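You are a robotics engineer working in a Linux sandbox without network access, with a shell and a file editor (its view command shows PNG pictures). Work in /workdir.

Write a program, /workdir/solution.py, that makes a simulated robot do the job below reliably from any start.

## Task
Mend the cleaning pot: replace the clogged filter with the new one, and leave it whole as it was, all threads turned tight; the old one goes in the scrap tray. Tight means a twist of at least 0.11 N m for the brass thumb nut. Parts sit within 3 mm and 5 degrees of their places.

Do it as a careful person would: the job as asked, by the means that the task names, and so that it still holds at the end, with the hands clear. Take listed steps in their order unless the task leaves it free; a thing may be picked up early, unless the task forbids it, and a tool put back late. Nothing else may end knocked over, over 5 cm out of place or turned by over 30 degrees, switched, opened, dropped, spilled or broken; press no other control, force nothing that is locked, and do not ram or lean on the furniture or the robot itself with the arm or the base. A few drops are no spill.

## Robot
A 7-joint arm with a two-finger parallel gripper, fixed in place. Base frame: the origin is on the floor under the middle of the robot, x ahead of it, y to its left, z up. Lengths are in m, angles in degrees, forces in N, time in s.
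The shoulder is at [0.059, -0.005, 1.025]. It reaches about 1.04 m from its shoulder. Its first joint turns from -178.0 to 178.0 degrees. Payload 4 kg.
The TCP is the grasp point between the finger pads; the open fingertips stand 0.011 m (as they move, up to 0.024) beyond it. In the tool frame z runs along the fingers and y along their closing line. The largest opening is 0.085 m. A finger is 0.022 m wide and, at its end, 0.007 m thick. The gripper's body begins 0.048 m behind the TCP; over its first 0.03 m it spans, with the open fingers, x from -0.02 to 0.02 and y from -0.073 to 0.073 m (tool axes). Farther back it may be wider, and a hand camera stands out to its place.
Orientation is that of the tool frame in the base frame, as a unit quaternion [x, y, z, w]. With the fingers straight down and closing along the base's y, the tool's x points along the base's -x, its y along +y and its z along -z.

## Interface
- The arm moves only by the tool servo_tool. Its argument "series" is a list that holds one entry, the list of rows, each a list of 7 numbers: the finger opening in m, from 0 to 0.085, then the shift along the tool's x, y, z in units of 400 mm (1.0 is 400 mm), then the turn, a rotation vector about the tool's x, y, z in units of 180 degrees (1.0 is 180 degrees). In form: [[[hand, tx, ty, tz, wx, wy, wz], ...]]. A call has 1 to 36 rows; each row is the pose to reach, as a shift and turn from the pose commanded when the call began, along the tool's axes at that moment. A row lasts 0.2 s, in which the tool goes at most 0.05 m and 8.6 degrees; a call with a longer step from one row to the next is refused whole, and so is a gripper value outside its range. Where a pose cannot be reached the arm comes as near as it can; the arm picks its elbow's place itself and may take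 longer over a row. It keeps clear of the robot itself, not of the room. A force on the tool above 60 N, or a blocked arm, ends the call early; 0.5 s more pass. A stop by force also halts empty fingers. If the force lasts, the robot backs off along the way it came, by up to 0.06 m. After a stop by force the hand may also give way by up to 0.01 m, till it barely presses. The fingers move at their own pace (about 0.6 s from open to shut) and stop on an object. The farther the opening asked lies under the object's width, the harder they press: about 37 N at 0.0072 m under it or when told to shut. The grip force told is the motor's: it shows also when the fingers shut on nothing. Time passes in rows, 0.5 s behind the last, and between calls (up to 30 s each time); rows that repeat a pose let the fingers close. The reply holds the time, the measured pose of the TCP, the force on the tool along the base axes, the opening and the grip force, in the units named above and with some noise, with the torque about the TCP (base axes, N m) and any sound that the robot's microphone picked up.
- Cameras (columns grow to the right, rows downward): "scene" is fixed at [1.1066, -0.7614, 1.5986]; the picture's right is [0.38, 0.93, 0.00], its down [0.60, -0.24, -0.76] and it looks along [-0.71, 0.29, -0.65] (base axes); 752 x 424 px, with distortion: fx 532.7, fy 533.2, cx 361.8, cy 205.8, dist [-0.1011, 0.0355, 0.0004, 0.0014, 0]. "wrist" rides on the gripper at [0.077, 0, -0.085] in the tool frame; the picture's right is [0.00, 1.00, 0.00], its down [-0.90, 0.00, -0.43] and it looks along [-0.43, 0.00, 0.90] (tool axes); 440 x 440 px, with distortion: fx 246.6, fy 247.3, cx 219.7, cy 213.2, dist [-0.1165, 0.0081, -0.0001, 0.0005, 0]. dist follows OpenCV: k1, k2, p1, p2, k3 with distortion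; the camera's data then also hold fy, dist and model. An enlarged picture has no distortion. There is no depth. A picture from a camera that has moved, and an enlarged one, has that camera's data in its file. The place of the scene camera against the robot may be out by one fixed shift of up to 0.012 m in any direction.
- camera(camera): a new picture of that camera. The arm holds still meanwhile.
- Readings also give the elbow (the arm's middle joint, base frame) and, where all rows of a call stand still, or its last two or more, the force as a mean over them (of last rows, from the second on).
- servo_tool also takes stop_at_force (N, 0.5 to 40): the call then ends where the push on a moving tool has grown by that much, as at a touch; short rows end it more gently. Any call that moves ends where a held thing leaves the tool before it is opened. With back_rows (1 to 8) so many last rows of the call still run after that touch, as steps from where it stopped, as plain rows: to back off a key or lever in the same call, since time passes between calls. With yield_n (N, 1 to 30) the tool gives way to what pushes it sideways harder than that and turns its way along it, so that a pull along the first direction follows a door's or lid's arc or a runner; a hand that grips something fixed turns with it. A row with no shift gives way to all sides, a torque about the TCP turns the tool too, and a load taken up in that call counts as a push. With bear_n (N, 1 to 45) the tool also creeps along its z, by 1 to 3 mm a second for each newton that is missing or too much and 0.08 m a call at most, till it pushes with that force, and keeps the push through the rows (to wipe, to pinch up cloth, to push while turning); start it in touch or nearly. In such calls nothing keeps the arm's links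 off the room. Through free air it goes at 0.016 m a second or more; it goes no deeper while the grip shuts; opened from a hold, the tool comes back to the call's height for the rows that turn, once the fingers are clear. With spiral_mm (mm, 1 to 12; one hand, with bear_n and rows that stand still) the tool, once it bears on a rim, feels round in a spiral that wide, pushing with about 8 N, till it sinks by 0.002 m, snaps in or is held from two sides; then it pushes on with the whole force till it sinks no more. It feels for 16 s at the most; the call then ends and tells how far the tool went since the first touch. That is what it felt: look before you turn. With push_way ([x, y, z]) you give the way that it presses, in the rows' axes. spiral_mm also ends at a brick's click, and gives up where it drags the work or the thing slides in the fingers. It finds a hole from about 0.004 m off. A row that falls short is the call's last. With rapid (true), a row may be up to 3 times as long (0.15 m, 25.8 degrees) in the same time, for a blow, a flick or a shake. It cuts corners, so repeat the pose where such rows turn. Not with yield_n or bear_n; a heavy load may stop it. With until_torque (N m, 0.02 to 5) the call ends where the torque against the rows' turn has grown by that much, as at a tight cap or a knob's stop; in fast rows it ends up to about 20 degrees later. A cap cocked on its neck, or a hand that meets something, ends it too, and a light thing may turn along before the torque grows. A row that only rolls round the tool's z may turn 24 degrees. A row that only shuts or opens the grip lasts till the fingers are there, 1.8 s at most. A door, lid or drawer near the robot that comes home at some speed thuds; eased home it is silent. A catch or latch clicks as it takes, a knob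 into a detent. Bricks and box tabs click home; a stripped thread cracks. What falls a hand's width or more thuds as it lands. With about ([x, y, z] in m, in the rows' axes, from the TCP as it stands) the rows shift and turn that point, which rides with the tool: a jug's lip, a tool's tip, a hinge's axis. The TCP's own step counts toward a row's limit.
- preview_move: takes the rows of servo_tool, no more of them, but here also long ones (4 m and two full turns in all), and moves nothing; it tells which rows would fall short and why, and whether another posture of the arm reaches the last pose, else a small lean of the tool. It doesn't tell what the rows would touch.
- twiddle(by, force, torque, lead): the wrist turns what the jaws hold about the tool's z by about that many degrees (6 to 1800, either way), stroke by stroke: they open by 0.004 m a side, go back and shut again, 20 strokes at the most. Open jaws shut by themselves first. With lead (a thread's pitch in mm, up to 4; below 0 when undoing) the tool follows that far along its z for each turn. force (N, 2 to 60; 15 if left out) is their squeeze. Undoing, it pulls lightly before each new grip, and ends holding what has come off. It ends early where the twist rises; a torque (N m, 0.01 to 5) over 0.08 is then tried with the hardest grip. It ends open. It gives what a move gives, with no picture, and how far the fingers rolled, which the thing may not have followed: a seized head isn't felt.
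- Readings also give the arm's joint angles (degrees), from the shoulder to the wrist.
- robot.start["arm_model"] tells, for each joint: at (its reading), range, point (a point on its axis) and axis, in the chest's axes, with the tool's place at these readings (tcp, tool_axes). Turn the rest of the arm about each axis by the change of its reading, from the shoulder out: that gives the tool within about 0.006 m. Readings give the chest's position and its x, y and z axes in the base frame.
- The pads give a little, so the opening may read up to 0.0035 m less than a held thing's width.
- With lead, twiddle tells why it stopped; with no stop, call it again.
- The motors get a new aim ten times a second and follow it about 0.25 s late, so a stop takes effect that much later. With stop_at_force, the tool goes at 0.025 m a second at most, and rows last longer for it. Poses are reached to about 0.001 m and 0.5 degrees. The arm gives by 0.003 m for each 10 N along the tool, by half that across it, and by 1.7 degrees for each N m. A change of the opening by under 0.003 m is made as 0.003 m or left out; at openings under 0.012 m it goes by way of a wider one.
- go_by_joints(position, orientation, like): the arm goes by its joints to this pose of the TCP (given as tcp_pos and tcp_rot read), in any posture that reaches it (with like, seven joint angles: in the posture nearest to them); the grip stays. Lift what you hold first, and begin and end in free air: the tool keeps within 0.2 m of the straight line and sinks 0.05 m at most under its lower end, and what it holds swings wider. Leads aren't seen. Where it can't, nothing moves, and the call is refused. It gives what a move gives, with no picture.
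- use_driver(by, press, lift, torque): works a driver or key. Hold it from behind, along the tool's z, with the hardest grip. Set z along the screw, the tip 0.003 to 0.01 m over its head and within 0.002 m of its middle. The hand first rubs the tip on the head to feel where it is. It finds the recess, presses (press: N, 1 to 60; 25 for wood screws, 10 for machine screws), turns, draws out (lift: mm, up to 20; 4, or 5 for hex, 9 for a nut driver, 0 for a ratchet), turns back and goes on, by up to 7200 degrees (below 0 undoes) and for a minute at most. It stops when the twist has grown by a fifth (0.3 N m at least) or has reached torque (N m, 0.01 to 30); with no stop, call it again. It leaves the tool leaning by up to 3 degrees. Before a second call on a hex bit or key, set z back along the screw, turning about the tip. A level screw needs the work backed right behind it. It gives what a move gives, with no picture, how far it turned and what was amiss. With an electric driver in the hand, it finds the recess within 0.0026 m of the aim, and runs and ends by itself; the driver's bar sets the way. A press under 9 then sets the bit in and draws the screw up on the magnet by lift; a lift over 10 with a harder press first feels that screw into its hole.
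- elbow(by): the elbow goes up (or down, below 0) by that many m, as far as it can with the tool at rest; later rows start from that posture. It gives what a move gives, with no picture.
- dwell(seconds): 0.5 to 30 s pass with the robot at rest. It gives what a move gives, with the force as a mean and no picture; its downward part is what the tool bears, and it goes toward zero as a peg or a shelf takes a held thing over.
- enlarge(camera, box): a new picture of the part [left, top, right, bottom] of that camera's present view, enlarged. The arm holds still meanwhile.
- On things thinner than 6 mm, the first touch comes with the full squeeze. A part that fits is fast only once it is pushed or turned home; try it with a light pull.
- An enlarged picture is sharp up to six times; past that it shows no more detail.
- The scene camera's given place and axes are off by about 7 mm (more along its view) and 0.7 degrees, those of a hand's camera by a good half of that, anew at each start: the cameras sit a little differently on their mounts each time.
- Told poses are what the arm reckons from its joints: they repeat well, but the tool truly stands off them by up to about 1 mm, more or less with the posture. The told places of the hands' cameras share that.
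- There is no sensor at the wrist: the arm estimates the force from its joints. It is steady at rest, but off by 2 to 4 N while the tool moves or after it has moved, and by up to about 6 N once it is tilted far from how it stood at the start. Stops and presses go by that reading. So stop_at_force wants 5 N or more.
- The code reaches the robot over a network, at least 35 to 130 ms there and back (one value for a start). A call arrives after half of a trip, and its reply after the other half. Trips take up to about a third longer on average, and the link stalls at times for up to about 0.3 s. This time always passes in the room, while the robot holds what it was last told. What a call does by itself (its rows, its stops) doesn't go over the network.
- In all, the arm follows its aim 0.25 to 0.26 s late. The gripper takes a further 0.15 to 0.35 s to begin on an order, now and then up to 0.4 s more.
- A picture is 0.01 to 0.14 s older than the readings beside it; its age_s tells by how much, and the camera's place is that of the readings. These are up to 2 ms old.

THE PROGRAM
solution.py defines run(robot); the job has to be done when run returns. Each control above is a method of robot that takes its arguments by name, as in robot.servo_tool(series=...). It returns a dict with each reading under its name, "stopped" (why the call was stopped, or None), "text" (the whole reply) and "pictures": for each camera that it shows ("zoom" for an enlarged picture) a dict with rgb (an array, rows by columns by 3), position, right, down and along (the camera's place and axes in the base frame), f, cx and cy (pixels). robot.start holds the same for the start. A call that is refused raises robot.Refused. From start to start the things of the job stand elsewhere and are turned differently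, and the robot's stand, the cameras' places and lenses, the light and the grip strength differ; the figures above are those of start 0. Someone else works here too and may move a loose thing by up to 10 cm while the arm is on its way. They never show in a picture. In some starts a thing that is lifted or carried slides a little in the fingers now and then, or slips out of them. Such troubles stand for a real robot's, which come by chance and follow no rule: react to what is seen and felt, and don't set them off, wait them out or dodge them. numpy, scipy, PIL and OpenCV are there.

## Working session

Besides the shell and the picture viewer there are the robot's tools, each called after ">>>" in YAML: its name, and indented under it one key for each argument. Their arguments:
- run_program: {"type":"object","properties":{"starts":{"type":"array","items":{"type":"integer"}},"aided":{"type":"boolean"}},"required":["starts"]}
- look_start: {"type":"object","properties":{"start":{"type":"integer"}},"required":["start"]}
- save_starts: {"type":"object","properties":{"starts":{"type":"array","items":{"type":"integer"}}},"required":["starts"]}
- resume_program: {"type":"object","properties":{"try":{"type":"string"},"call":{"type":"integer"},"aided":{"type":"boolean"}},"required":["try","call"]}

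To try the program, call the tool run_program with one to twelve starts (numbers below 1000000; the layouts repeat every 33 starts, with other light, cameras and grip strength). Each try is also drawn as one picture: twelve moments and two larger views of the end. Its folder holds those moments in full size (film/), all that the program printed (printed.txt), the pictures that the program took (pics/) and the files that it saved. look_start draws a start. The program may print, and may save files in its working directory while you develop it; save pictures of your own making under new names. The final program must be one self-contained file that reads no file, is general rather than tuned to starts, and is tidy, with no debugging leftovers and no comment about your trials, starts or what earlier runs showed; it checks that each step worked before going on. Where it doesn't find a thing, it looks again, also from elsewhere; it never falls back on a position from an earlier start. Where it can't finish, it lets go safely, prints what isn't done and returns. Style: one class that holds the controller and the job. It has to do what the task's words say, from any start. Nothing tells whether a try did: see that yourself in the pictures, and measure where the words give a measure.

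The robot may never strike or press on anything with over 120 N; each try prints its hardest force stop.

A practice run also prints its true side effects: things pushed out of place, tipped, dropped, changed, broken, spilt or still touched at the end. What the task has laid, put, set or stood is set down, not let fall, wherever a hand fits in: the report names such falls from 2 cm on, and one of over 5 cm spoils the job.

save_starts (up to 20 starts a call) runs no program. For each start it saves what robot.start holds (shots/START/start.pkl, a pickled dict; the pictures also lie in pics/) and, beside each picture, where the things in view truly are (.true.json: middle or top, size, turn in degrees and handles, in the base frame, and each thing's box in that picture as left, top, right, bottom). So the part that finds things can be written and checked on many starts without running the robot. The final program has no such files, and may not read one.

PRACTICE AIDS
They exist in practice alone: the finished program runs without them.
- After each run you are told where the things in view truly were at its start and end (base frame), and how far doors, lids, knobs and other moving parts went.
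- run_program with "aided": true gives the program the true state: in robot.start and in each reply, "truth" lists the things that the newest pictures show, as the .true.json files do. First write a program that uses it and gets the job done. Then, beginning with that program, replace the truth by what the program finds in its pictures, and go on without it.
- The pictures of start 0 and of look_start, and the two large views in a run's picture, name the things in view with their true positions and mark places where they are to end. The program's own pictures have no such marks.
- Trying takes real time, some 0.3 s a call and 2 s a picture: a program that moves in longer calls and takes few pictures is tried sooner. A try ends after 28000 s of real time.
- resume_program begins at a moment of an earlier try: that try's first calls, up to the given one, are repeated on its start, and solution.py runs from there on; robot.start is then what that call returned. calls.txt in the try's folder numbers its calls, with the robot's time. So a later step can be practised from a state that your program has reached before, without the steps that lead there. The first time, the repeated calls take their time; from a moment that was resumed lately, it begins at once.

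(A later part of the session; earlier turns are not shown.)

View /workdir/pics/s2.png

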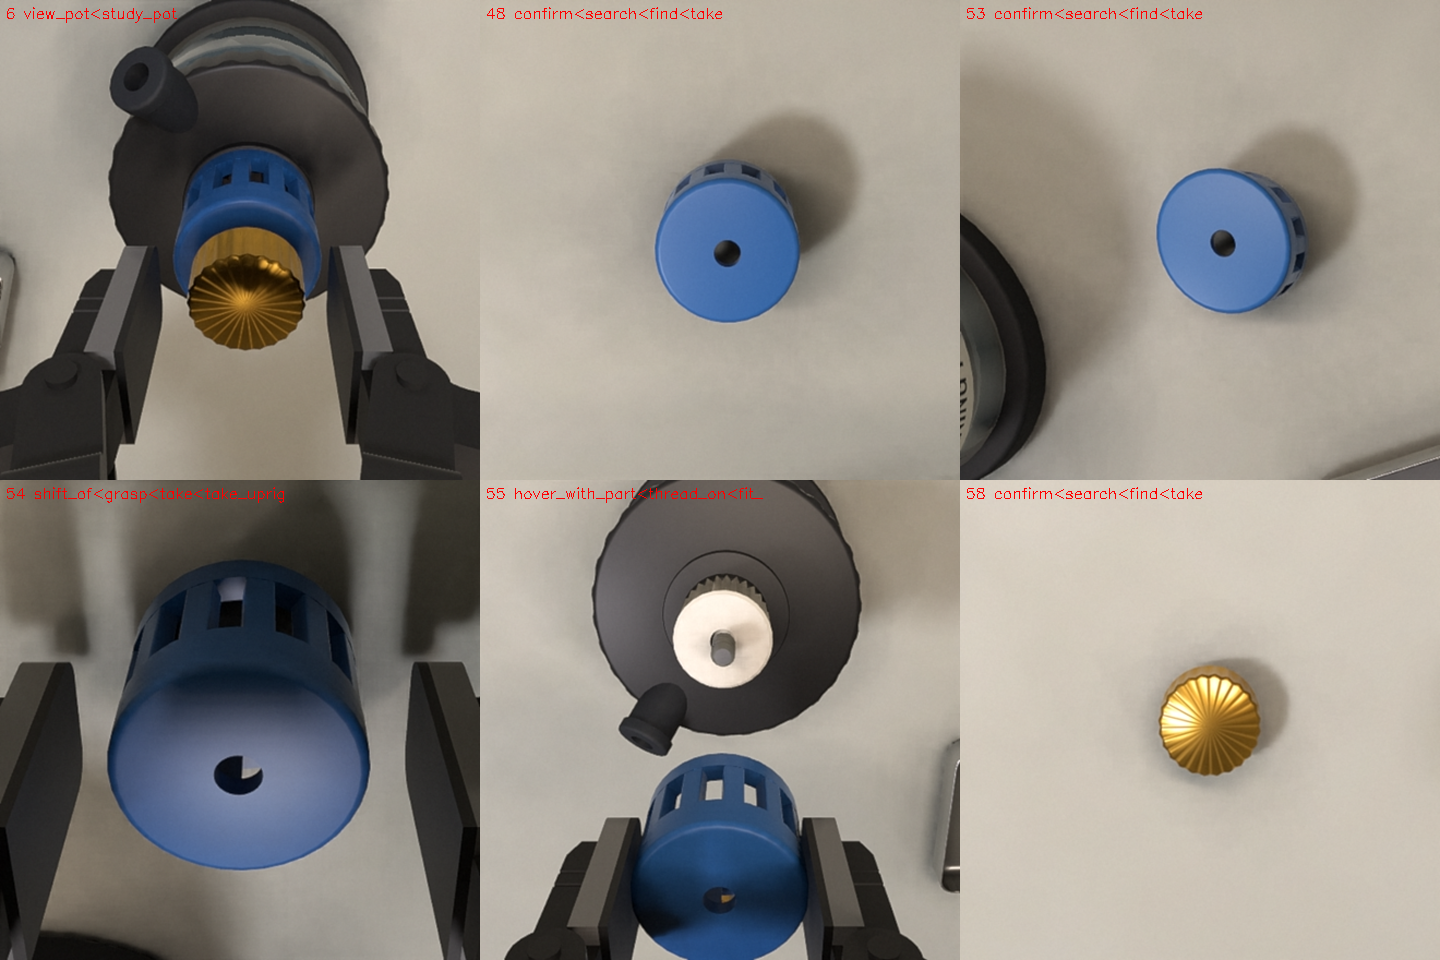

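```bash
cd /workdir && for s in 39 40 41 42 43 44 45 46 47 48 49 50; do echo "== $s"; awk '/STEP screw/{f=1} f' runs/029_start$s/log.txt | grep -E "twiddle|roll|gap" | tail -7 | cut -c1-200; done; echo; grep -B6 -A8 Setback runs/029_start41/log.txt | cut -c1-200; grep -h "heard" runs/029_start*/log.txt | cut -c1-260
```

```text
== 39
 653.0   gap 0.91 [-1.8, -0.1, 0.4] []
 683.8   twiddle 448.0251952209401 the twist at the wrist rose to the torque asked for 332.0 [0.2794, -0.5448, 0.8845] j7 -99.4 
 690.2   gap -0.15 [-0.3, -1.0, 0.2] []
 691.6   gap -0.17 [-0.1, -1.0, 0.2] []
 696.5   roll 16 15.5 None j7 -7.5 F [0.7, -0.1, 3.6] T [0.23, -0.11, 0.3] 
 701.5   gap -0.17 [-1.1, -0.6, 0.1] []
 712.9   twiddle 12 the twist at the wrist rose to the torque asked for 1.0 [0.2801, -0.5445, 0.8841] j7 5.3 
== 40
 659.0   gap 1.30 [0.4, 1.5, -2.2] []
 698.2   twiddle 589.1623511261378 the twist at the wrist rose to the torque asked for 361.0 [0.1706, -0.596, 0.8859] j7 0.3 
 700.4   gap 0.26 [2.4, 1.5, -1.4] []
 701.5   gap 0.26 [2.3, 1.6, -1.5] []
 706.2   roll 16 16.0 None j7 -7.8 F [-1.6, 0.6, 2.7] T [-0.16, -0.17, 0.11] 
 710.3   gap 0.18 [0.6, -0.4, -2.0] []
 721.6   twiddle 12 the twist at the wrist rose to the torque asked for 0.0 [0.1706, -0.5967, 0.8845] j7 6.5 
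== 41
 703.1   gap 1.01 [-0.6, -2.4, 0.6] []
 742.5   twiddle 485.088025779019 the twist at the wrist rose to the torque asked for 360.0 [0.2926, -0.6436, 0.8844] j7 -3.2 
 743.5   gap -0.16 [-1.1, -1.4, 1.4] []
 744.8   gap -0.11 [-1.1, -1.4, 1.4] []
 749.6   roll 16 15.2 None j7 -17.5 F [-1.3, -1.2, 2.6] T [0.16, 0.22, 0.39] 
 756.4   gap -0.09 [-1.4, -0.3, 2.3] []
 768.3   twiddle 12 the twist at the wrist rose to the torque asked for 0.0 [0.2921, -0.6442, 0.8843] j7 2.5 
== 42
 643.8   gap 1.41 [-0.4, 0.0, -0.5] []
 683.1   twiddle 628.7797497708025 the twist at the wrist rose to the torque asked for 363.0 [0.328, -0.6159, 0.8846] j7 -4.1 
 684.1   gap 0.26 [-0.1, -1.6, 0.3] []
 685.3   gap 0.28 [-0.2, -1.6, 0.2] []
 689.7   roll 16 15.0 None j7 -18.2 F [-0.6, -0.3, 2.7] T [0.16, 0.17, 0.17] 
 697.9   gap 0.31 [0.3, -0.3, -1.2] []
 709.3   twiddle 12 the twist at the wrist rose to the torque asked for 0.0 [0.3278, -0.6156, 0.8843] j7 2.8 
== 43
 684.0   roll 16 15.5 None j7 -6.0 F [0.4, 2.3, 3.5] T [-0.22, -0.05, 0.45] 
 687.8   gap -0.07 [-0.1, 2.2, 0.0] []
 700.2   twiddle 12 None 12.0 [0.3297, -0.4454, 0.8845] j7 -3.6 
 704.6   gap 0.07 [-0.6, 1.5, -0.9] []
 709.1   roll 16 15.2 None j7 -6.0 F [0.7, 2.8, 3.5] T [-0.04, -0.34, 0.39] 
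 714.0   gap -0.06 [0.3, 0.5, -0.1] []
 726.1   twiddle 12 the twist at the wrist rose to the torque asked for 1.0 [0.3295, -0.445, 0.8846] j7 5.0 
== 44
 688.1   gap 0.93 [-0.1, 0.3, -0.4] []
 727.3   twiddle 453.871801231429 the twist at the wrist rose to the torque asked for 361.0 [0.2469, -0.6003, 0.8837] j7 -1.6 
 729.4   gap 0.06 [1.7, 1.0, 1.5] []
 730.7   gap -0.13 [1.8, 1.0, 1.5] []
 735.3   roll 16 15.9 None j7 -9.9 F [-2.7, -2.0, 5.0] T [0.08, -0.27, 0.23] 
 740.9   gap 0.02 [0.6, 0.3, 0.8] []
 752.8   twiddle 12 the twist at the wrist rose to the torque asked for 1.0 [0.2474, -0.5998, 0.8835] j7 3.9 
== 45
 844.2   roll 16 15.8 None j7 -0.5 F [-1.0, 0.0, 5.6] T [-0.15, -0.22, 0.12] 
 848.1   gap -0.29 [0.6, 0.9, 2.3] []
 860.4   twiddle 12 None 12.0 [0.1622, -0.417, 0.883] j7 2.5 
 864.4   gap -0.32 [0.0, 0.9, 2.5] []
 869.0   roll 16 15.7 None j7 -0.7 F [2.6, 0.8, 6.2] T [-0.03, -0.31, 0.12] 
 874.9   gap -0.29 [-0.7, 2.4, 2.8] []
 886.9   twiddle 12 the twist at the wrist rose to the torque asked for 0.0 [0.1622, -0.4169, 0.8845] j7 12.4 
== 46
 619.1   gap 1.30 [-1.6, -2.0, -1.3] []
 658.7   twiddle 587.8964184299073 the twist at the wrist rose to the torque asked for 371.0 [0.285, -0.5362, 0.885] j7 -8.3 
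 661.1   gap 0.18 [-1.8, -0.6, -0.1] []
 663.2   gap 0.37 [-2.0, -1.5, 0.3] []
 667.5   roll 16 16.0 None j7 -7.5 F [0.8, 1.2, 0.7] T [-0.03, -0.37, 0.09] 
 673.5   gap 0.19 [-1.7, -0.3, -1.1] []
 685.1   twiddle 12 the twist at the wrist rose to the torque asked for 0.0 [0.2845, -0.5358, 0.8855] j7 6.5 
== 47
 621.3   gap 1.21 [1.4, 0.5, -2.1] []
 652.1   twiddle 555.9322314617975 the twist at the wrist rose to the torque asked for 322.0 [0.2949, -0.5561, 0.885] j7 -105.0 
 658.5   gap -0.03 [2.2, 0.6, -1.5] []
 662.2   gap -0.06 [2.0, -0.2, -1.3] []
 666.7   roll 16 15.5 None j7 -8.3 F [0.5, 0.6, 4.5] T [-0.23, 0.32, 0.27] 
 671.2   gap 0.19 [1.9, -1.1, -0.8] []
 682.5   twiddle 12 the twist at the wrist rose to the torque asked for 0.0 [0.2947, -0.5566, 0.8846] j7 5.7 
== 48
 633.8   gap 0.95 [0.3, 0.8, -0.2] []
 674.3   twiddle 463.3474168348294 the twist at the wrist rose to the torque asked for 361.0 [0.3933, -0.4974, 0.8852] j7 -2.6 
 675.4   gap -0.02 [-0.3, 0.5, 0.0] []
 676.6   gap -0.03 [-0.2, 0.5, -0.1] []
 681.2   roll 16 15.2 None j7 -16.0 F [0.9, 0.5, 1.2] T [-0.04, 0.26, 0.23] 
 686.3   gap 0.04 [0.5, -1.0, -0.7] []
 697.8   twiddle 12 the twist at the wrist rose to the torque asked for 0.0 [0.3934, -0.4971, 0.8851] j7 4.5 
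== 49
 608.7   gap 1.54 [1.7, 0.9, -2.0] []
 661.7   twiddle 676.1436755663696 the twist at the wrist rose to the torque asked for 560.0 [0.1977, -0.4937, 0.8844] j7 -16.1 
 665.4   gap -0.14 [2.1, -0.8, 0.1] []
 666.7   gap -0.09 [2.0, -0.9, 0.2] []
 671.1   roll 16 15.4 None j7 -4.1 F [-0.5, 0.3, 2.1] T [0.12, 0.35, 0.51] 
 674.9   gap -0.18 [2.0, 0.1, -0.9] []
 686.3   twiddle 12 the twist at the wrist rose to the torque asked for 1.0 [0.1976, -0.4937, 0.8847] j7 8.7 
== 50
 639.4   gap 0.76 [2.3, 0.8, 0.8] []
 679.2   twiddle 392.03430648811366 the twist at the wrist rose to the torque asked for 371.0 [0.309, -0.5453, 0.8849] j7 -10.0 
 682.4   gap -0.38 [1.4, 0.7, 0.7] []
 684.4   gap -0.37 [0.8, 1.0, 1.1] []
 688.9   roll 16 15.6 None j7 -8.9 F [-0.4, -0.2, 4.1] T [-0.22, 0.02, 0.01] 
 692.8   gap -0.09 [1.0, 0.2, -0.4] []
 704.5   twiddle 12 the twist at the wrist rose to the torque asked for 1.0 [0.3089, -0.5449, 0.8845] j7 4.6 

 318.9   fit 29 track_pot<on_stud<find<take d [-0.42  0.39  0.  ] q 0.88
 318.9   fit 29 on_stud<find<take<put_aside d [ 0.32 -0.22 -1.15] q 1.00
 318.9   plan [ 292.68 -643.4   864.85] turn 0 lean [0. 0.] room -0.7
 324.6   fit 30 shift_of<grasp<take<put_aside d [-0.03 -0.22  0.  ] q 0.84
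 325.5   settle grasp<take<put_aside [-0.15  0.28 -0.45] 0.9s
 327.4   held guard [ 0.   -0.88 35.45] [ 0.  0. -1.] 0.0364 j567 [38.1, 85.8, -12.7]
Setback (take the guard off): the guard slipped out of the fingers
 333.6   fit 31 track_pot<on_stud<find<take d [-0.29 -0.48  0.  ] q 0.72
 333.6   fit 31 track_pot<on_stud<find<take d [-0.28 -0.47  0.  ] q 0.36
 333.6   fit 31 on_stud<find<take<put_aside d [-0.09 -0.    8.49] q 0.32
 336.6   recognise 32 guard [ 293.2 -643.2  740. ] None 
 362.9   recognise 45 guard [ 133.73 -557.8   744.  ] None 
 367.6   fit 46 confirm<search<find_pot<ledges d [ 0.5  -0.44  0.12] q 0.93
 369.7   recognise 47 guard [ 292.56 -644.1   825.6 ] (array([ 287.24, -630.62,  836.55]), array([ 0.29, -0.33,  0.9 ]), 'q 0.55') 
 369.7   plan [ 292.15 -636.26  870.39] turn 21 lean [-0.8  -0.31] room 0.1
```

```bash
cd /workdir && cp src/main.py solution.py && python -m py_compile solution.py && grep -n -i -E "truth|open\(|pickle|dev|trial" solution.py; tail -4 solution.py
```

```text
def run(robot):
    PotMender(robot).mend()
```

>>> run_program:
  starts: [51,52,53,54,55,56,57,58,59,60,61,62]
  aided: false

```text
start 51: the program ran to its end; ended at 837 s after 334 calls; force stops 0; side effects: none; picture: runs/030_start51/film.png
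truly, at the start (base frame, m): cleaning pot middle [0.195, -0.684, 0.803], turned 166.0 degrees; new filter middle [0.375, -0.62, 0.753], turned -79.0 degrees; blue filter guard middle [0.192, -0.683, 0.843], turned 166.0 degrees; brass thumb nut middle [0.192, -0.683, 0.866], turned 166.0 degrees; scrap tray top [0.065, -0.638, 0.744], turned 180.0 degrees
truly, at the end (base frame, m): cleaning pot middle [0.195, -0.654, 0.803], turned -17.0 degrees; new filter middle [0.198, -0.655, 0.841], turned -96.0 degrees; blue filter guard middle [0.198, -0.655, 0.843], turned -23.0 degrees; brass thumb nut middle [0.198, -0.655, 0.866], turned -60.0 degrees; clogged filter middle [0.056, -0.633, 0.757], turned -31.0 degrees; scrap tray top [0.065, -0.638, 0.744], turned 180.0 degrees; scrap tray middle [0.065, -0.638, 0.749], turned 180.0 degrees
Setback (take the thumb nut off): the arm stopped short: stopped in row 2: the held thing left the tool; the commanded pose is now the measured one
The pot is mended and the clogged filter lies in the scrap tray.

start 52: the program ran to its end; ended at 763 s after 311 calls; force stops 0; side effects: none; picture: runs/030_start52/film.png
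truly, at the start (base frame, m): cleaning pot middle [0.246, -0.547, 0.803], turned -173.0 degrees; new filter middle [0.44, -0.553, 0.753], turned -97.0 degrees; blue filter guard middle [0.242, -0.547, 0.843], turned -173.0 degrees; brass thumb nut middle [0.242, -0.547, 0.866], turned -173.0 degrees; scrap tray top [0.111, -0.525, 0.744], turned -179.0 degrees
truly, at the end (base frame, m): cleaning pot middle [0.245, -0.547, 0.803], turned -173.0 degrees; new filter middle [0.242, -0.548, 0.841], turned -131.0 degrees; blue filter guard middle [0.242, -0.547, 0.843], turned -176.0 degrees; brass thumb nut middle [0.242, -0.547, 0.866], turned -104.0 degrees; clogged filter middle [0.104, -0.522, 0.757], turned 170.0 degrees; scrap tray top [0.111, -0.525, 0.744], turned -179.0 degrees; scrap tray middle [0.111, -0.525, 0.749], turned -179.0 degrees
Setback (fit the new filter): the new filter slipped out of the fingers
The pot is mended and the clogged filter lies in the scrap tray.

start 53: the program ran to its end; ended at 737 s after 284 calls; force stops 0; side effects: none; picture: runs/030_start53/film.png
truly, at the start (base frame, m): cleaning pot middle [0.408, -0.58, 0.803], turned -173.0 degrees; new filter middle [0.375, -0.69, 0.753], turned -85.0 degrees; blue filter guard middle [0.405, -0.58, 0.843], turned -173.0 degrees; brass thumb nut middle [0.405, -0.58, 0.866], turned -173.0 degrees; clogged filter middle [0.405, -0.58, 0.841], turned -173.0 degrees; scrap tray top [0.085, -0.655, 0.744], turned 177.0 degrees
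truly, at the end (base frame, m): cleaning pot middle [0.408, -0.581, 0.803], turned -173.0 degrees; new filter middle [0.404, -0.581, 0.841], turned -142.0 degrees; blue filter guard middle [0.404, -0.581, 0.843], turned -171.0 degrees; brass thumb nut middle [0.404, -0.581, 0.866], turned 125.0 degrees; clogged filter middle [0.077, -0.65, 0.757], turned 158.0 degrees; scrap tray top [0.085, -0.655, 0.744], turned 177.0 degrees; scrap tray middle [0.085, -0.655, 0.749], turned 177.0 degrees
Setback (fit the new filter): the new filter is no longer where it was
The pot is mended and the clogged filter lies in the scrap tray.

start 54: the program ran to its end; ended at 705 s after 283 calls; force stops 0; side effects: none; picture: runs/030_start54/film.png
truly, at the start (base frame, m): cleaning pot middle [0.355, -0.514, 0.803], turned 175.0 degrees; new filter middle [0.533, -0.596, 0.753], turned -84.0 degrees; blue filter guard middle [0.352, -0.513, 0.843], turned 175.0 degrees; brass thumb nut middle [0.352, -0.513, 0.866], turned 175.0 degrees; scrap tray top [0.217, -0.568, 0.744], turned -179.0 degrees; scrap tray middle [0.217, -0.568, 0.749], turned -179.0 degrees
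truly, at the end (base frame, m): cleaning pot middle [0.355, -0.514, 0.803], turned 175.0 degrees; new filter middle [0.351, -0.514, 0.841], turned -102.0 degrees; blue filter guard middle [0.351, -0.514, 0.843], turned 174.0 degrees; brass thumb nut middle [0.351, -0.514, 0.866], turned -88.0 degrees; clogged filter middle [0.21, -0.564, 0.757], turned 141.0 degrees; scrap tray top [0.217, -0.568, 0.744], turned -179.0 degrees; scrap tray middle [0.217, -0.568, 0.749], turned -179.0 degrees
The pot is mended and the clogged filter lies in the scrap tray.

start 55: the program ran to its end; ended at 736 s after 269 calls; force stops 0; side effects: none; picture: runs/030_start55/film.png
truly, at the start (base frame, m): cleaning pot middle [0.295, -0.63, 0.803], turned -145.0 degrees; new filter middle [0.441, -0.637, 0.753], turned -98.0 degrees; blue filter guard middle [0.292, -0.632, 0.843], turned -145.0 degrees; brass thumb nut middle [0.292, -0.632, 0.866], turned -145.0 degrees; clogged filter middle [0.292, -0.632, 0.841], turned -145.0 degrees; scrap tray top [0.114, -0.591, 0.744], turned -176.0 degrees
truly, at the end (base frame, m): cleaning pot middle [0.294, -0.63, 0.803], turned -145.0 degrees; new filter middle [0.291, -0.632, 0.841], turned -107.0 degrees; blue filter guard middle [0.291, -0.632, 0.843], turned -145.0 degrees; brass thumb nut middle [0.291, -0.632, 0.866], turned -96.0 degrees; clogged filter middle [0.118, -0.594, 0.757], turned -160.0 degrees; scrap tray top [0.114, -0.591, 0.744], turned -176.0 degrees; scrap tray middle [0.114, -0.591, 0.749], turned -176.0 degrees
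The pot is mended and the clogged filter lies in the scrap tray.

start 56: the program ran to its end; ended at 684 s after 268 calls; force stops 0; side effects: none; picture: runs/030_start56/film.png
truly, at the start (base frame, m): cleaning pot middle [0.318, -0.591, 0.803], turned 143.0 degrees; new filter middle [0.465, -0.651, 0.753], turned -64.0 degrees; blue filter guard middle [0.315, -0.589, 0.843], turned 143.0 degrees; brass thumb nut middle [0.315, -0.589, 0.866], turned 143.0 degrees; scrap tray top [0.168, -0.591, 0.744], turned 177.0 degrees
truly, at the end (base frame, m): cleaning pot middle [0.318, -0.592, 0.803], turned 144.0 degrees; new filter middle [0.316, -0.59, 0.841], turned -70.0 degrees; blue filter guard middle [0.316, -0.59, 0.843], turned 143.0 degrees; brass thumb nut middle [0.315, -0.59, 0.866], turned 141.0 degrees; clogged filter middle [0.162, -0.586, 0.757], turned 131.0 degrees; scrap tray top [0.168, -0.591, 0.744], turned 177.0 degrees; scrap tray middle [0.168, -0.591, 0.749], turned 177.0 degrees
The pot is mended and the clogged filter lies in the scrap tray.

start 57: the program ran to its end; ended at 821 s after 351 calls; force stops 0; side effects: none; picture: runs/030_start57/film.png
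truly, at the start (base frame, m): cleaning pot middle [0.293, -0.491, 0.803], turned -163.0 degrees; new filter middle [0.423, -0.548, 0.753], turned -111.0 degrees; blue filter guard middle [0.29, -0.492, 0.843], turned -163.0 degrees; brass thumb nut middle [0.29, -0.492, 0.866], turned -163.0 degrees; clogged filter middle [0.29, -0.492, 0.841], turned -163.0 degrees; scrap tray top [0.115, -0.491, 0.744], turned 167.0 degrees; scrap tray middle [0.115, -0.491, 0.749], turned 167.0 degrees
truly, at the end (base frame, m): cleaning pot middle [0.293, -0.491, 0.803], turned -163.0 degrees; new filter middle [0.289, -0.492, 0.841], turned -102.0 degrees; blue filter guard middle [0.289, -0.492, 0.843], turned 39.0 degrees; brass thumb nut middle [0.29, -0.492, 0.866], turned -164.0 degrees; clogged filter middle [0.11, -0.483, 0.757], turned 177.0 degrees; scrap tray top [0.115, -0.491, 0.744], turned 167.0 degrees; scrap tray middle [0.115, -0.491, 0.749], turned 167.0 degrees
Setback (take the guard off): the guard slipped out of the fingers
Setback (fit the new filter): the new filter is no longer where it was
The pot is mended and the clogged filter lies in the scrap tray.

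start 58: the program ran to its end; ended at 771 s after 282 calls; force stops 0; side effects: none; picture: runs/030_start58/film.png
truly, at the start (base frame, m): cleaning pot middle [0.368, -0.624, 0.803], turned -146.0 degrees; new filter middle [0.437, -0.471, 0.753], turned -93.0 degrees; blue filter guard middle [0.365, -0.626, 0.843], turned -146.0 degrees; brass thumb nut middle [0.365, -0.626, 0.866], turned -146.0 degrees; scrap tray top [0.111, -0.447, 0.744], turned -167.0 degrees; scrap tray middle [0.111, -0.447, 0.749], turned -167.0 degrees
truly, at the end (base frame, m): cleaning pot middle [0.368, -0.625, 0.803], turned -145.0 degrees; new filter middle [0.365, -0.627, 0.841], turned -128.0 degrees; blue filter guard middle [0.365, -0.627, 0.843], turned -145.0 degrees; brass thumb nut middle [0.365, -0.627, 0.866], turned 135.0 degrees; clogged filter middle [0.113, -0.45, 0.757], turned -164.0 degrees; scrap tray top [0.111, -0.447, 0.744], turned -167.0 degrees; scrap tray middle [0.111, -0.447, 0.749], turned -167.0 degrees
Setback (fit the new filter): the new filter is no longer where it was
The pot is mended and the clogged filter lies in the scrap tray.

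start 59: the program ran to its end; ended at 710 s after 271 calls; force stops 0; side effects: none; picture: runs/030_start59/film.png
truly, at the start (base frame, m): cleaning pot middle [0.311, -0.598, 0.803], turned 177.0 degrees; new filter middle [0.438, -0.543, 0.753], turned -78.0 degrees; blue filter guard middle [0.307, -0.597, 0.843], turned 177.0 degrees; brass thumb nut middle [0.307, -0.597, 0.866], turned 177.0 degrees; scrap tray top [0.12, -0.525, 0.744], turned -168.0 degrees; scrap tray middle [0.12, -0.525, 0.749], turned -168.0 degrees
truly, at the end (base frame, m): cleaning pot middle [0.309, -0.594, 0.803], turned -121.0 degrees; new filter middle [0.307, -0.597, 0.841], turned -92.0 degrees; blue filter guard middle [0.307, -0.596, 0.843], turned -120.0 degrees; brass thumb nut middle [0.307, -0.597, 0.866], turned 169.0 degrees; clogged filter middle [0.111, -0.522, 0.757], turned -137.0 degrees; scrap tray top [0.12, -0.525, 0.744], turned -168.0 degrees; scrap tray middle [0.12, -0.525, 0.749], turned -168.0 degrees
The pot is mended and the clogged filter lies in the scrap tray.

start 60: the program ran to its end; ended at 749 s after 288 calls; force stops 0; side effects: none; picture: runs/030_start60/film.png
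truly, at the start (base frame, m): cleaning pot middle [0.36, -0.574, 0.803], turned 168.0 degrees; new filter middle [0.453, -0.477, 0.753], turned -79.0 degrees; blue filter guard middle [0.356, -0.574, 0.843], turned 168.0 degrees; brass thumb nut middle [0.356, -0.574, 0.866], turned 168.0 degrees; scrap tray top [0.184, -0.457, 0.744], turned -164.0 degrees; scrap tray middle [0.184, -0.457, 0.749], turned -164.0 degrees
truly, at the end (base frame, m): cleaning pot middle [0.36, -0.574, 0.803], turned 168.0 degrees; new filter middle [0.356, -0.573, 0.841], turned -86.0 degrees; blue filter guard middle [0.356, -0.573, 0.843], turned 167.0 degrees; brass thumb nut middle [0.356, -0.574, 0.866], turned -88.0 degrees; clogged filter middle [0.176, -0.454, 0.757], turned 153.0 degrees; scrap tray top [0.184, -0.457, 0.744], turned -164.0 degrees; scrap tray middle [0.184, -0.457, 0.749], turned -164.0 degrees
Setback (fit the new filter): the new filter is no longer where it was
The pot is mended and the clogged filter lies in the scrap tray.

start 61: the program ran to its end; ended at 711 s after 263 calls; force stops 0; side effects: none; picture: runs/030_start61/film.png
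truly, at the start (base frame, m): cleaning pot middle [0.391, -0.568, 0.803], turned 172.0 degrees; new filter middle [0.522, -0.644, 0.753], turned -122.0 degrees; blue filter guard middle [0.388, -0.568, 0.843], turned 172.0 degrees; brass thumb nut middle [0.388, -0.568, 0.866], turned 172.0 degrees; clogged filter middle [0.388, -0.568, 0.841], turned 172.0 degrees; scrap tray top [0.221, -0.597, 0.744], turned 177.0 degrees
truly, at the end (base frame, m): cleaning pot middle [0.392, -0.568, 0.803], turned 172.0 degrees; new filter middle [0.389, -0.567, 0.841], turned -113.0 degrees; blue filter guard middle [0.389, -0.567, 0.843], turned 164.0 degrees; brass thumb nut middle [0.388, -0.567, 0.866], turned -116.0 degrees; clogged filter middle [0.226, -0.596, 0.757], turned 157.0 degrees; scrap tray top [0.221, -0.597, 0.744], turned 177.0 degrees; scrap tray middle [0.221, -0.597, 0.749], turned 177.0 degrees
The pot is mended and the clogged filter lies in the scrap tray.

start 62: the program ran to its end; ended at 793 s after 321 calls; force stops 0; side effects: none; picture: runs/030_start62/film.png
truly, at the start (base frame, m): cleaning pot middle [0.29, -0.651, 0.803], turned -95.0 degrees; new filter middle [0.492, -0.545, 0.753], turned -110.0 degrees; blue filter guard middle [0.289, -0.654, 0.843], turned -95.0 degrees; brass thumb nut middle [0.289, -0.654, 0.866], turned -95.0 degrees; clogged filter middle [0.289, -0.654, 0.841], turned -95.0 degrees; scrap tray top [0.182, -0.496, 0.744], turned -168.0 degrees; scrap tray middle [0.182, -0.496, 0.749], turned -168.0 degrees
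truly, at the end (base frame, m): cleaning pot middle [0.289, -0.651, 0.803], turned -95.0 degrees; new filter middle [0.288, -0.655, 0.841], turned -146.0 degrees; blue filter guard middle [0.288, -0.655, 0.843], turned 3.0 degrees; brass thumb nut middle [0.288, -0.655, 0.866], turned -73.0 degrees; clogged filter middle [0.174, -0.493, 0.757], turned -102.0 degrees; scrap tray top [0.182, -0.496, 0.744], turned -168.0 degrees; scrap tray middle [0.182, -0.496, 0.749], turned -168.0 degrees
Setback (fit the guard): the guard is no longer where it was
Setback (screw the thumb nut tight): the thumb nut slipped out of the fingers
The pot is mended and the clogged filter lies in the scrap tray.
```

```bash
cd /workdir && cut -c1-200 runs/030_start51/calls.txt | sed -n 1,150p | grep -v -E "^ *[0-9]+ .*(dwell)" | sed -n 20,130p
```

```text
26 39.8 s servo_tool
27 43.7 s servo_tool
28 43.8 s camera
29 46.5 s servo_tool
31 47.6 s enlarge
32 47.8 s camera
33 48.0 s enlarge
34 51.5 s enlarge
35 54.8 s enlarge
36 60.3 s servo_tool
38 61.4 s enlarge
39 65.8 s servo_tool
41 67.0 s enlarge
43 68.2 s enlarge
45 69.4 s enlarge
46 73.2 s servo_tool
47 74.0 s servo_tool
48 76.2 s servo_tool
50 77.3 s enlarge
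51 78.3 s servo_tool
52 79.1 s servo_tool
53 139.4 s twiddle
55 140.5 s enlarge
56 145.6 s servo_tool
57 146.6 s servo_tool
59 147.7 s enlarge
60 207.8 s twiddle
62 208.9 s enlarge
63 213.9 s servo_tool
64 214.9 s servo_tool
66 216.0 s enlarge
67 217.0 s servo_tool
68 277.6 s twiddle
70 278.7 s enlarge
71 283.7 s servo_tool
72 284.7 s servo_tool
74 285.8 s enlarge
75 286.6 s servo_tool
76 287.4 s servo_tool
77 288.2 s servo_tool
78 288.9 s servo_tool
79 308.3 s twiddle
81 309.4 s enlarge
82 313.4 s servo_tool
84 314.6 s enlarge
85 316.4 s servo_tool
86 320.0 s servo_tool
87 323.2 s servo_tool
88 324.5 s servo_tool
90 325.7 s enlarge
91 326.7 s servo_tool
93 327.8 s enlarge
94 329.1 s servo_tool
95 334.1 s servo_tool
96 335.2 s servo_tool
98 336.3 s enlarge
100 337.5 s enlarge
101 339.3 s servo_tool
102 343.1 s servo_tool
103 345.5 s servo_tool
105 346.6 s enlarge
106 348.0 s servo_tool
107 351.2 s servo_tool
108 354.4 s servo_tool
109 355.8 s servo_tool
111 357.1 s enlarge
112 358.4 s servo_tool
114 359.5 s enlarge
115 360.6 s servo_tool
117 361.8 s enlarge
119 362.9 s enlarge
120 364.4 s servo_tool
121 369.5 s servo_tool
122 373.7 s servo_tool
123 376.0 s servo_tool
125 377.1 s enlarge
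126 378.1 s servo_tool
127 378.9 s servo_tool
128 379.6 s servo_tool
129 380.4 s servo_tool
130 382.0 s servo_tool
131 385.1 s servo_tool
132 388.3 s servo_tool
133 389.7 s servo_tool
135 390.8 s enlarge
136 392.3 s servo_tool
137 393.0 s servo_tool
138 394.1 s servo_tool
139 394.2 s camera
140 399.2 s servo_tool
141 400.4 s servo_tool
142 400.5 s camera
144 401.6 s enlarge
145 402.4 s servo_tool
146 404.1 s servo_tool
147 406.4 s servo_tool
148 409.2 s servo_tool
149 410.6 s servo_tool
150 411.8 s servo_tool
```

View /workdir/runs/030_start51/film.png

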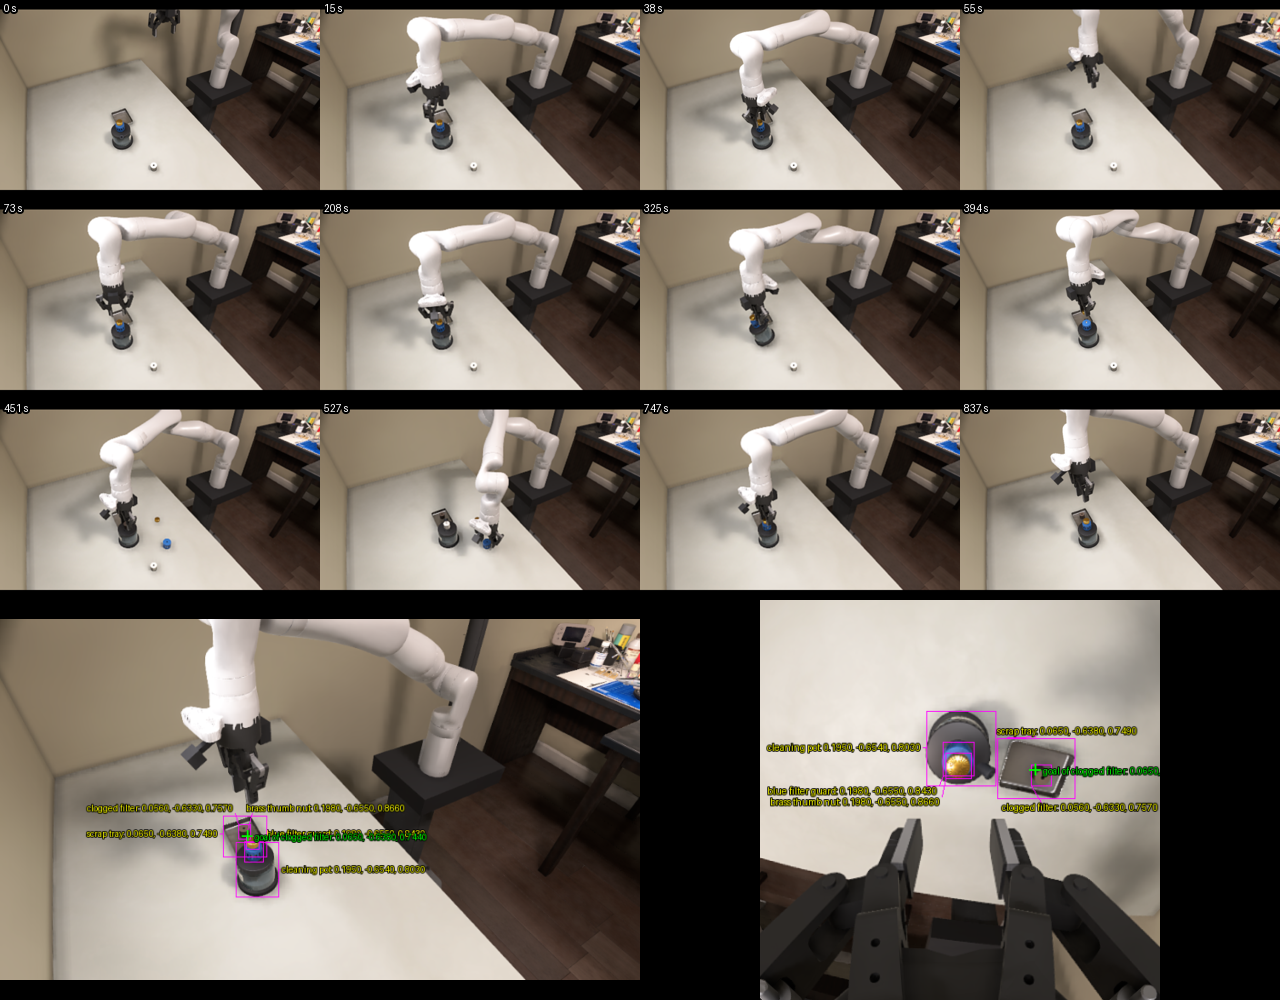

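```bash
cd /workdir && ls runs/030_start51/pics | head -20; ls runs/030_start51/pics | wc -l; ls runs/030_start59/pics | wc -l; grep -n twiddle runs/030_start59/calls.txt | cut -c1-220; cat dev/mkres.py
```

```text
000_scene.json
000_scene.png
000_wrist.json
000_wrist.png
001_scene.json
001_scene.png
004_zoom.json
004_zoom.png
008_zoom.json
008_zoom.png
013_zoom.json
013_zoom.png
017_zoom.json
017_zoom.png
025_zoom.json
025_zoom.png
029_zoom.json
029_zoom.png
030_scene.json
030_scene.png
154
124
54:54 137.2 s twiddle
61:61 205.6 s twiddle
68:68 274.2 s twiddle
239:239 517.1 s twiddle
242:242 577.3 s twiddle
248:248 640.1 s twiddle
252:252 681.8 s twiddle
269:269 707.5 s twiddle
# usage: mkres.py run entry "fitted" "places-expr" "job body"
import sys,pickle
run,j,fitted,places,body=sys.argv[1:6]
e=pickle.load(open(f'/workdir/runs/{run}/log.pkl','rb'))[int(j)]
x5=open('/workdir/dev/exp5.py').read(); spy=x5[x5.index('_Spy ='):]
src=open('/workdir/src/main.py').read()+open('/workdir/dev/tail.py').read()+spy+f'''
def job(m):
    m.mount=np.array({e['mount'].tolist()}); m.pot=np.array({e['pot'].tolist()}); m.table={float(e['table'])}
    m.tray=np.array({e['tray'][0].tolist()}); m.tray_turn={float(e['tray'][1])}; m.fitted={fitted}
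    m.places={{k: m.on_table(np.array(v)) for k, v in {places}.items()}}
    {body}
'''
open('/workdir/solution.py','w').write(src)
```

```bash
cd /workdir && cat > dev/v3.py <<'EOF'
import sys, glob, os, numpy as np, cv2
run, lo, hi = sys.argv[1], int(sys.argv[2]), int(sys.argv[3]); out = sys.argv[4] if len(sys.argv) > 4 else 'pics/s3.png'
fs = [f for f in sorted(glob.glob(f'runs/{run}/pics/*_zoom.png')) if lo <= int(os.path.basename(f)[:3]) <= hi]
ims = []
for f in fs:
    im = cv2.imread(f)
    if im.shape[1] > 500: continue
    im = cv2.resize(im, (300, 300), interpolation=cv2.INTER_AREA)
    cv2.putText(im, os.path.basename(f)[:3], (5, 18), 0, 0.6, (0, 0, 255), 2); ims.append(im)
while len(ims) % 5: ims.append(np.zeros_like(ims[0]))
cv2.imwrite(out, np.vstack([np.hstack(ims[k:k + 5]) for k in range(0, len(ims), 5)])); print(len(ims))
EOF
python dev/v3.py 030_start51 38 135 pics/s3.png; python dev/v3.py 030_start59 1 100 pics/s4.png; cat runs/030_start51/pics/055_zoom.json 2>/dev/null | head -30; ls runs/030_start51/pics | grep png | tr '\n' ' '
```

```text
20
20
000_scene.png 000_wrist.png 001_scene.png 004_zoom.png 008_zoom.png 013_zoom.png 017_zoom.png 025_zoom.png 029_zoom.png 030_scene.png 034_wrist.png 037_zoom.png 038_scene.png 039_zoom.png 040_zoom.png 041_zoom.png 046_zoom.png 050_zoom.png 052_zoom.png 054_zoom.png 060_zoom.png 067_zoom.png 072_zoom.png 076_zoom.png 080_zoom.png 085_zoom.png 089_zoom.png 097_zoom.png 100_zoom.png 107_zoom.png 110_zoom.png 115_zoom.png 117_zoom.png 123_zoom.png 129_zoom.png 132_zoom.png 136_zoom.png 138_zoom.png 144_zoom.png 155_zoom.png 159_scene.png 162_wrist.png 164_zoom.png 175_zoom.png 177_zoom.png 182_zoom.png 186_scene.png 188_wrist.png 190_zoom.png 200_zoom.png 202_zoom.png 208_zoom.png 216_zoom.png 219_zoom.png 230_zoom.png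 233_zoom.png 238_zoom.png 246_zoom.png 256_zoom.png 260_zoom.png 266_zoom.png 278_zoom.png 286_zoom.png 290_zoom.png 295_zoom.png 300_zoom.png 308_zoom.png 316_zoom.png 320_zoom.png 328_zoom.png 334_zoom.png 339_zoom.png 342_zoom.png 348_zoom.png 352_zoom.png 358_zoom.png 361_zoom.png 
```

View /workdir/pics/s3.png

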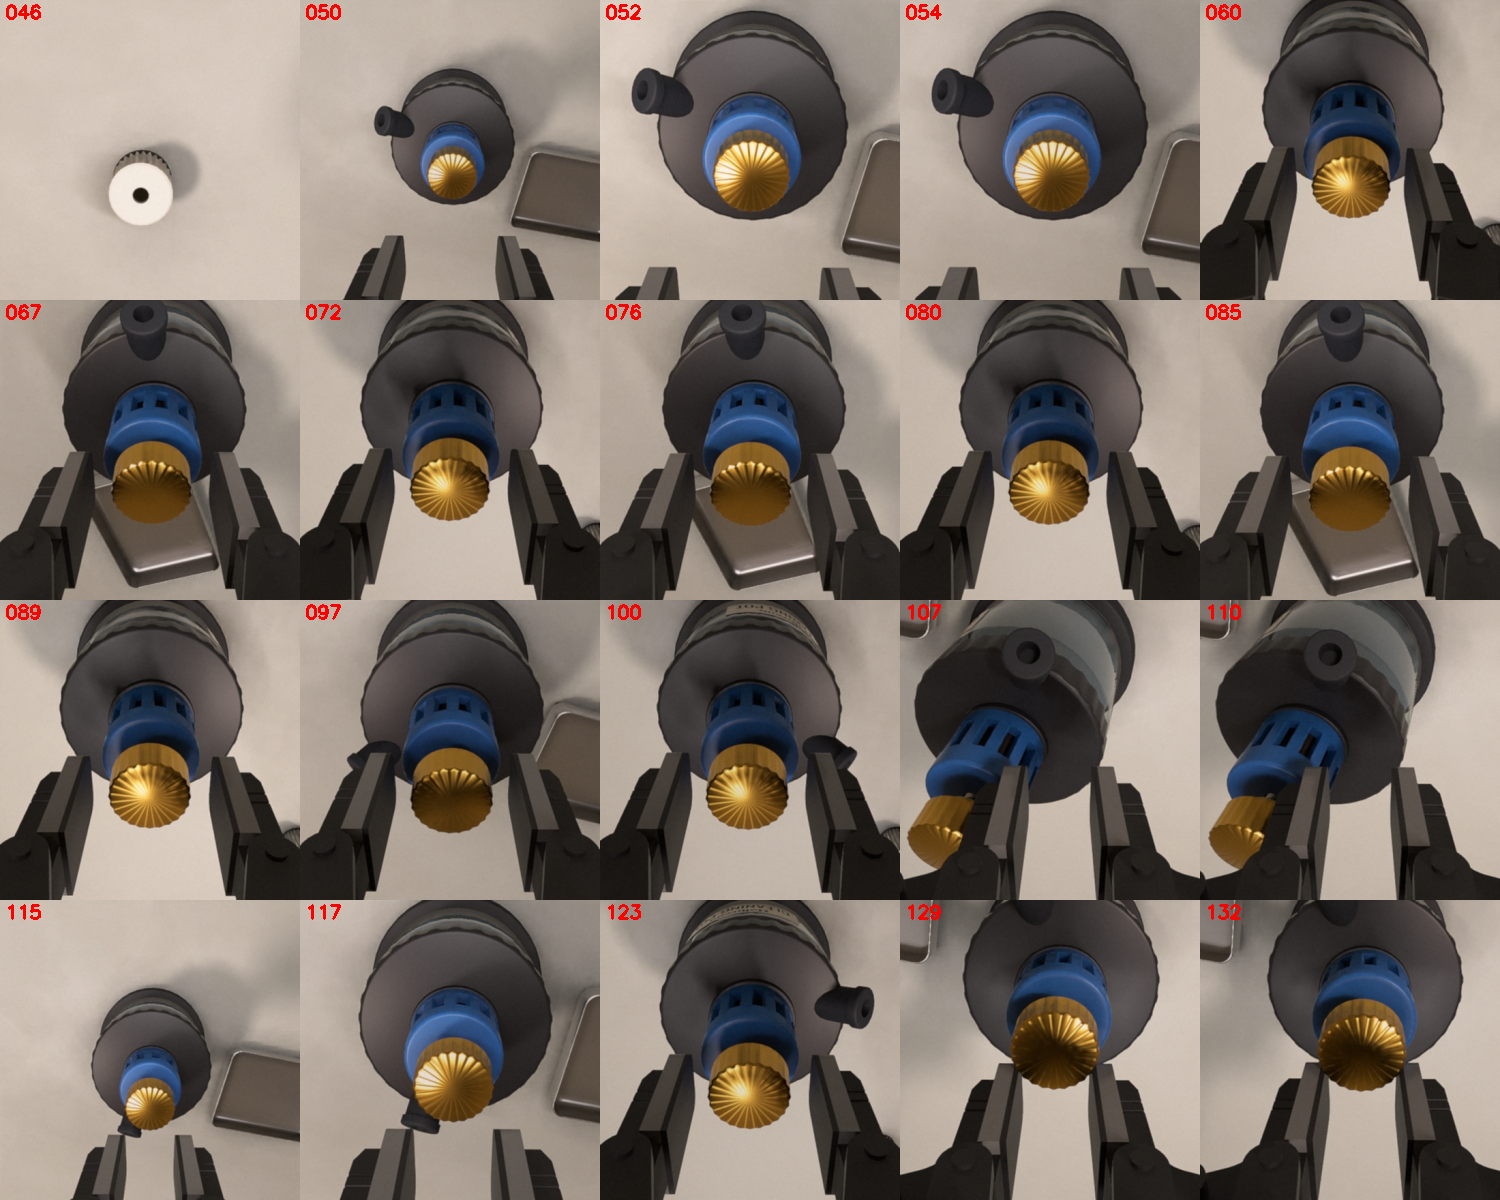

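View /workdir/pics/s4.png

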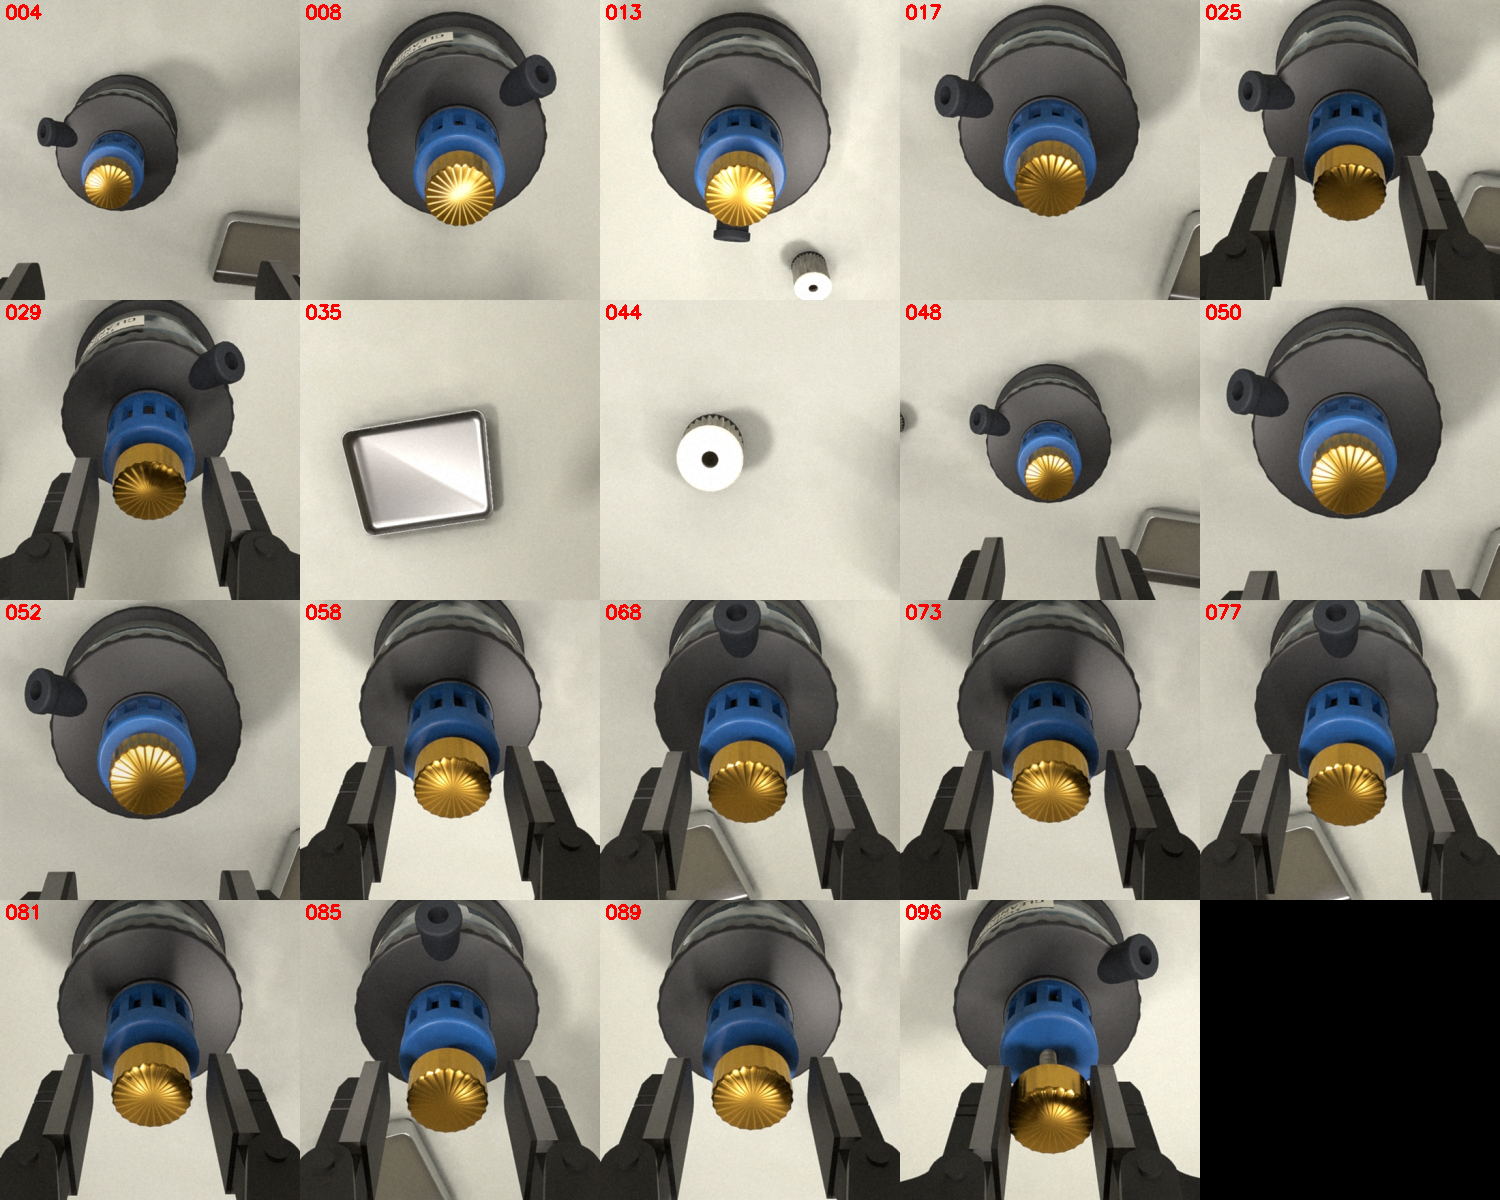

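```bash
cd /workdir && python dev/v3.py 030_start59 100 400 pics/s4.png; sed -n 228,272p runs/030_start59/calls.txt | tr '\n' ';'; cat runs/030_start51/pics/097_zoom.json
```

```text
35
228 476.8 s servo_tool;229 477.6 s servo_tool;230 478.6 s dwell;231 478.7 s enlarge;232 479.8 s servo_tool;233 480.5 s servo_tool;234 481.2 s servo_tool;235 482.0 s servo_tool;236 483.9 s servo_tool;237 485.0 s dwell;238 485.1 s enlarge;239 517.1 s twiddle;240 518.2 s dwell;241 518.2 s enlarge;242 577.3 s twiddle;243 578.3 s dwell;244 578.4 s enlarge;245 579.1 s servo_tool;246 579.9 s servo_tool;247 580.6 s servo_tool;248 640.1 s twiddle;249 641.2 s dwell;250 641.2 s enlarge;251 642.0 s servo_tool;252 681.8 s twiddle;253 682.9 s dwell;254 682.9 s enlarge;255 684.0 s dwell;256 684.1 s enlarge;257 685.5 s servo_tool;258 686.2 s servo_tool;259 688.4 s servo_tool;260 689.7 s servo_tool;261 690.8 s dwell;262 690.8 s enlarge;263 692.0 s servo_tool;264 693.2 s dwell;265 693.3 s enlarge;266 694.1 s servo_tool;267 694.9 s servo_tool;268 695.6 s servo_tool;269 707.5 s twiddle;270 708.5 s servo_tool;271 709.6 s servo_tool;{"position": [0.2171, -0.755, 0.973], "right": [-0.9569, -0.2902, 0.0099], "down": [-0.258, 0.8653, 0.4296], "along": [-0.1332, 0.4086, -0.903], "f": 543.7, "cx": 231.5, "cy": 164.3, "age_s": 0.04}
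```

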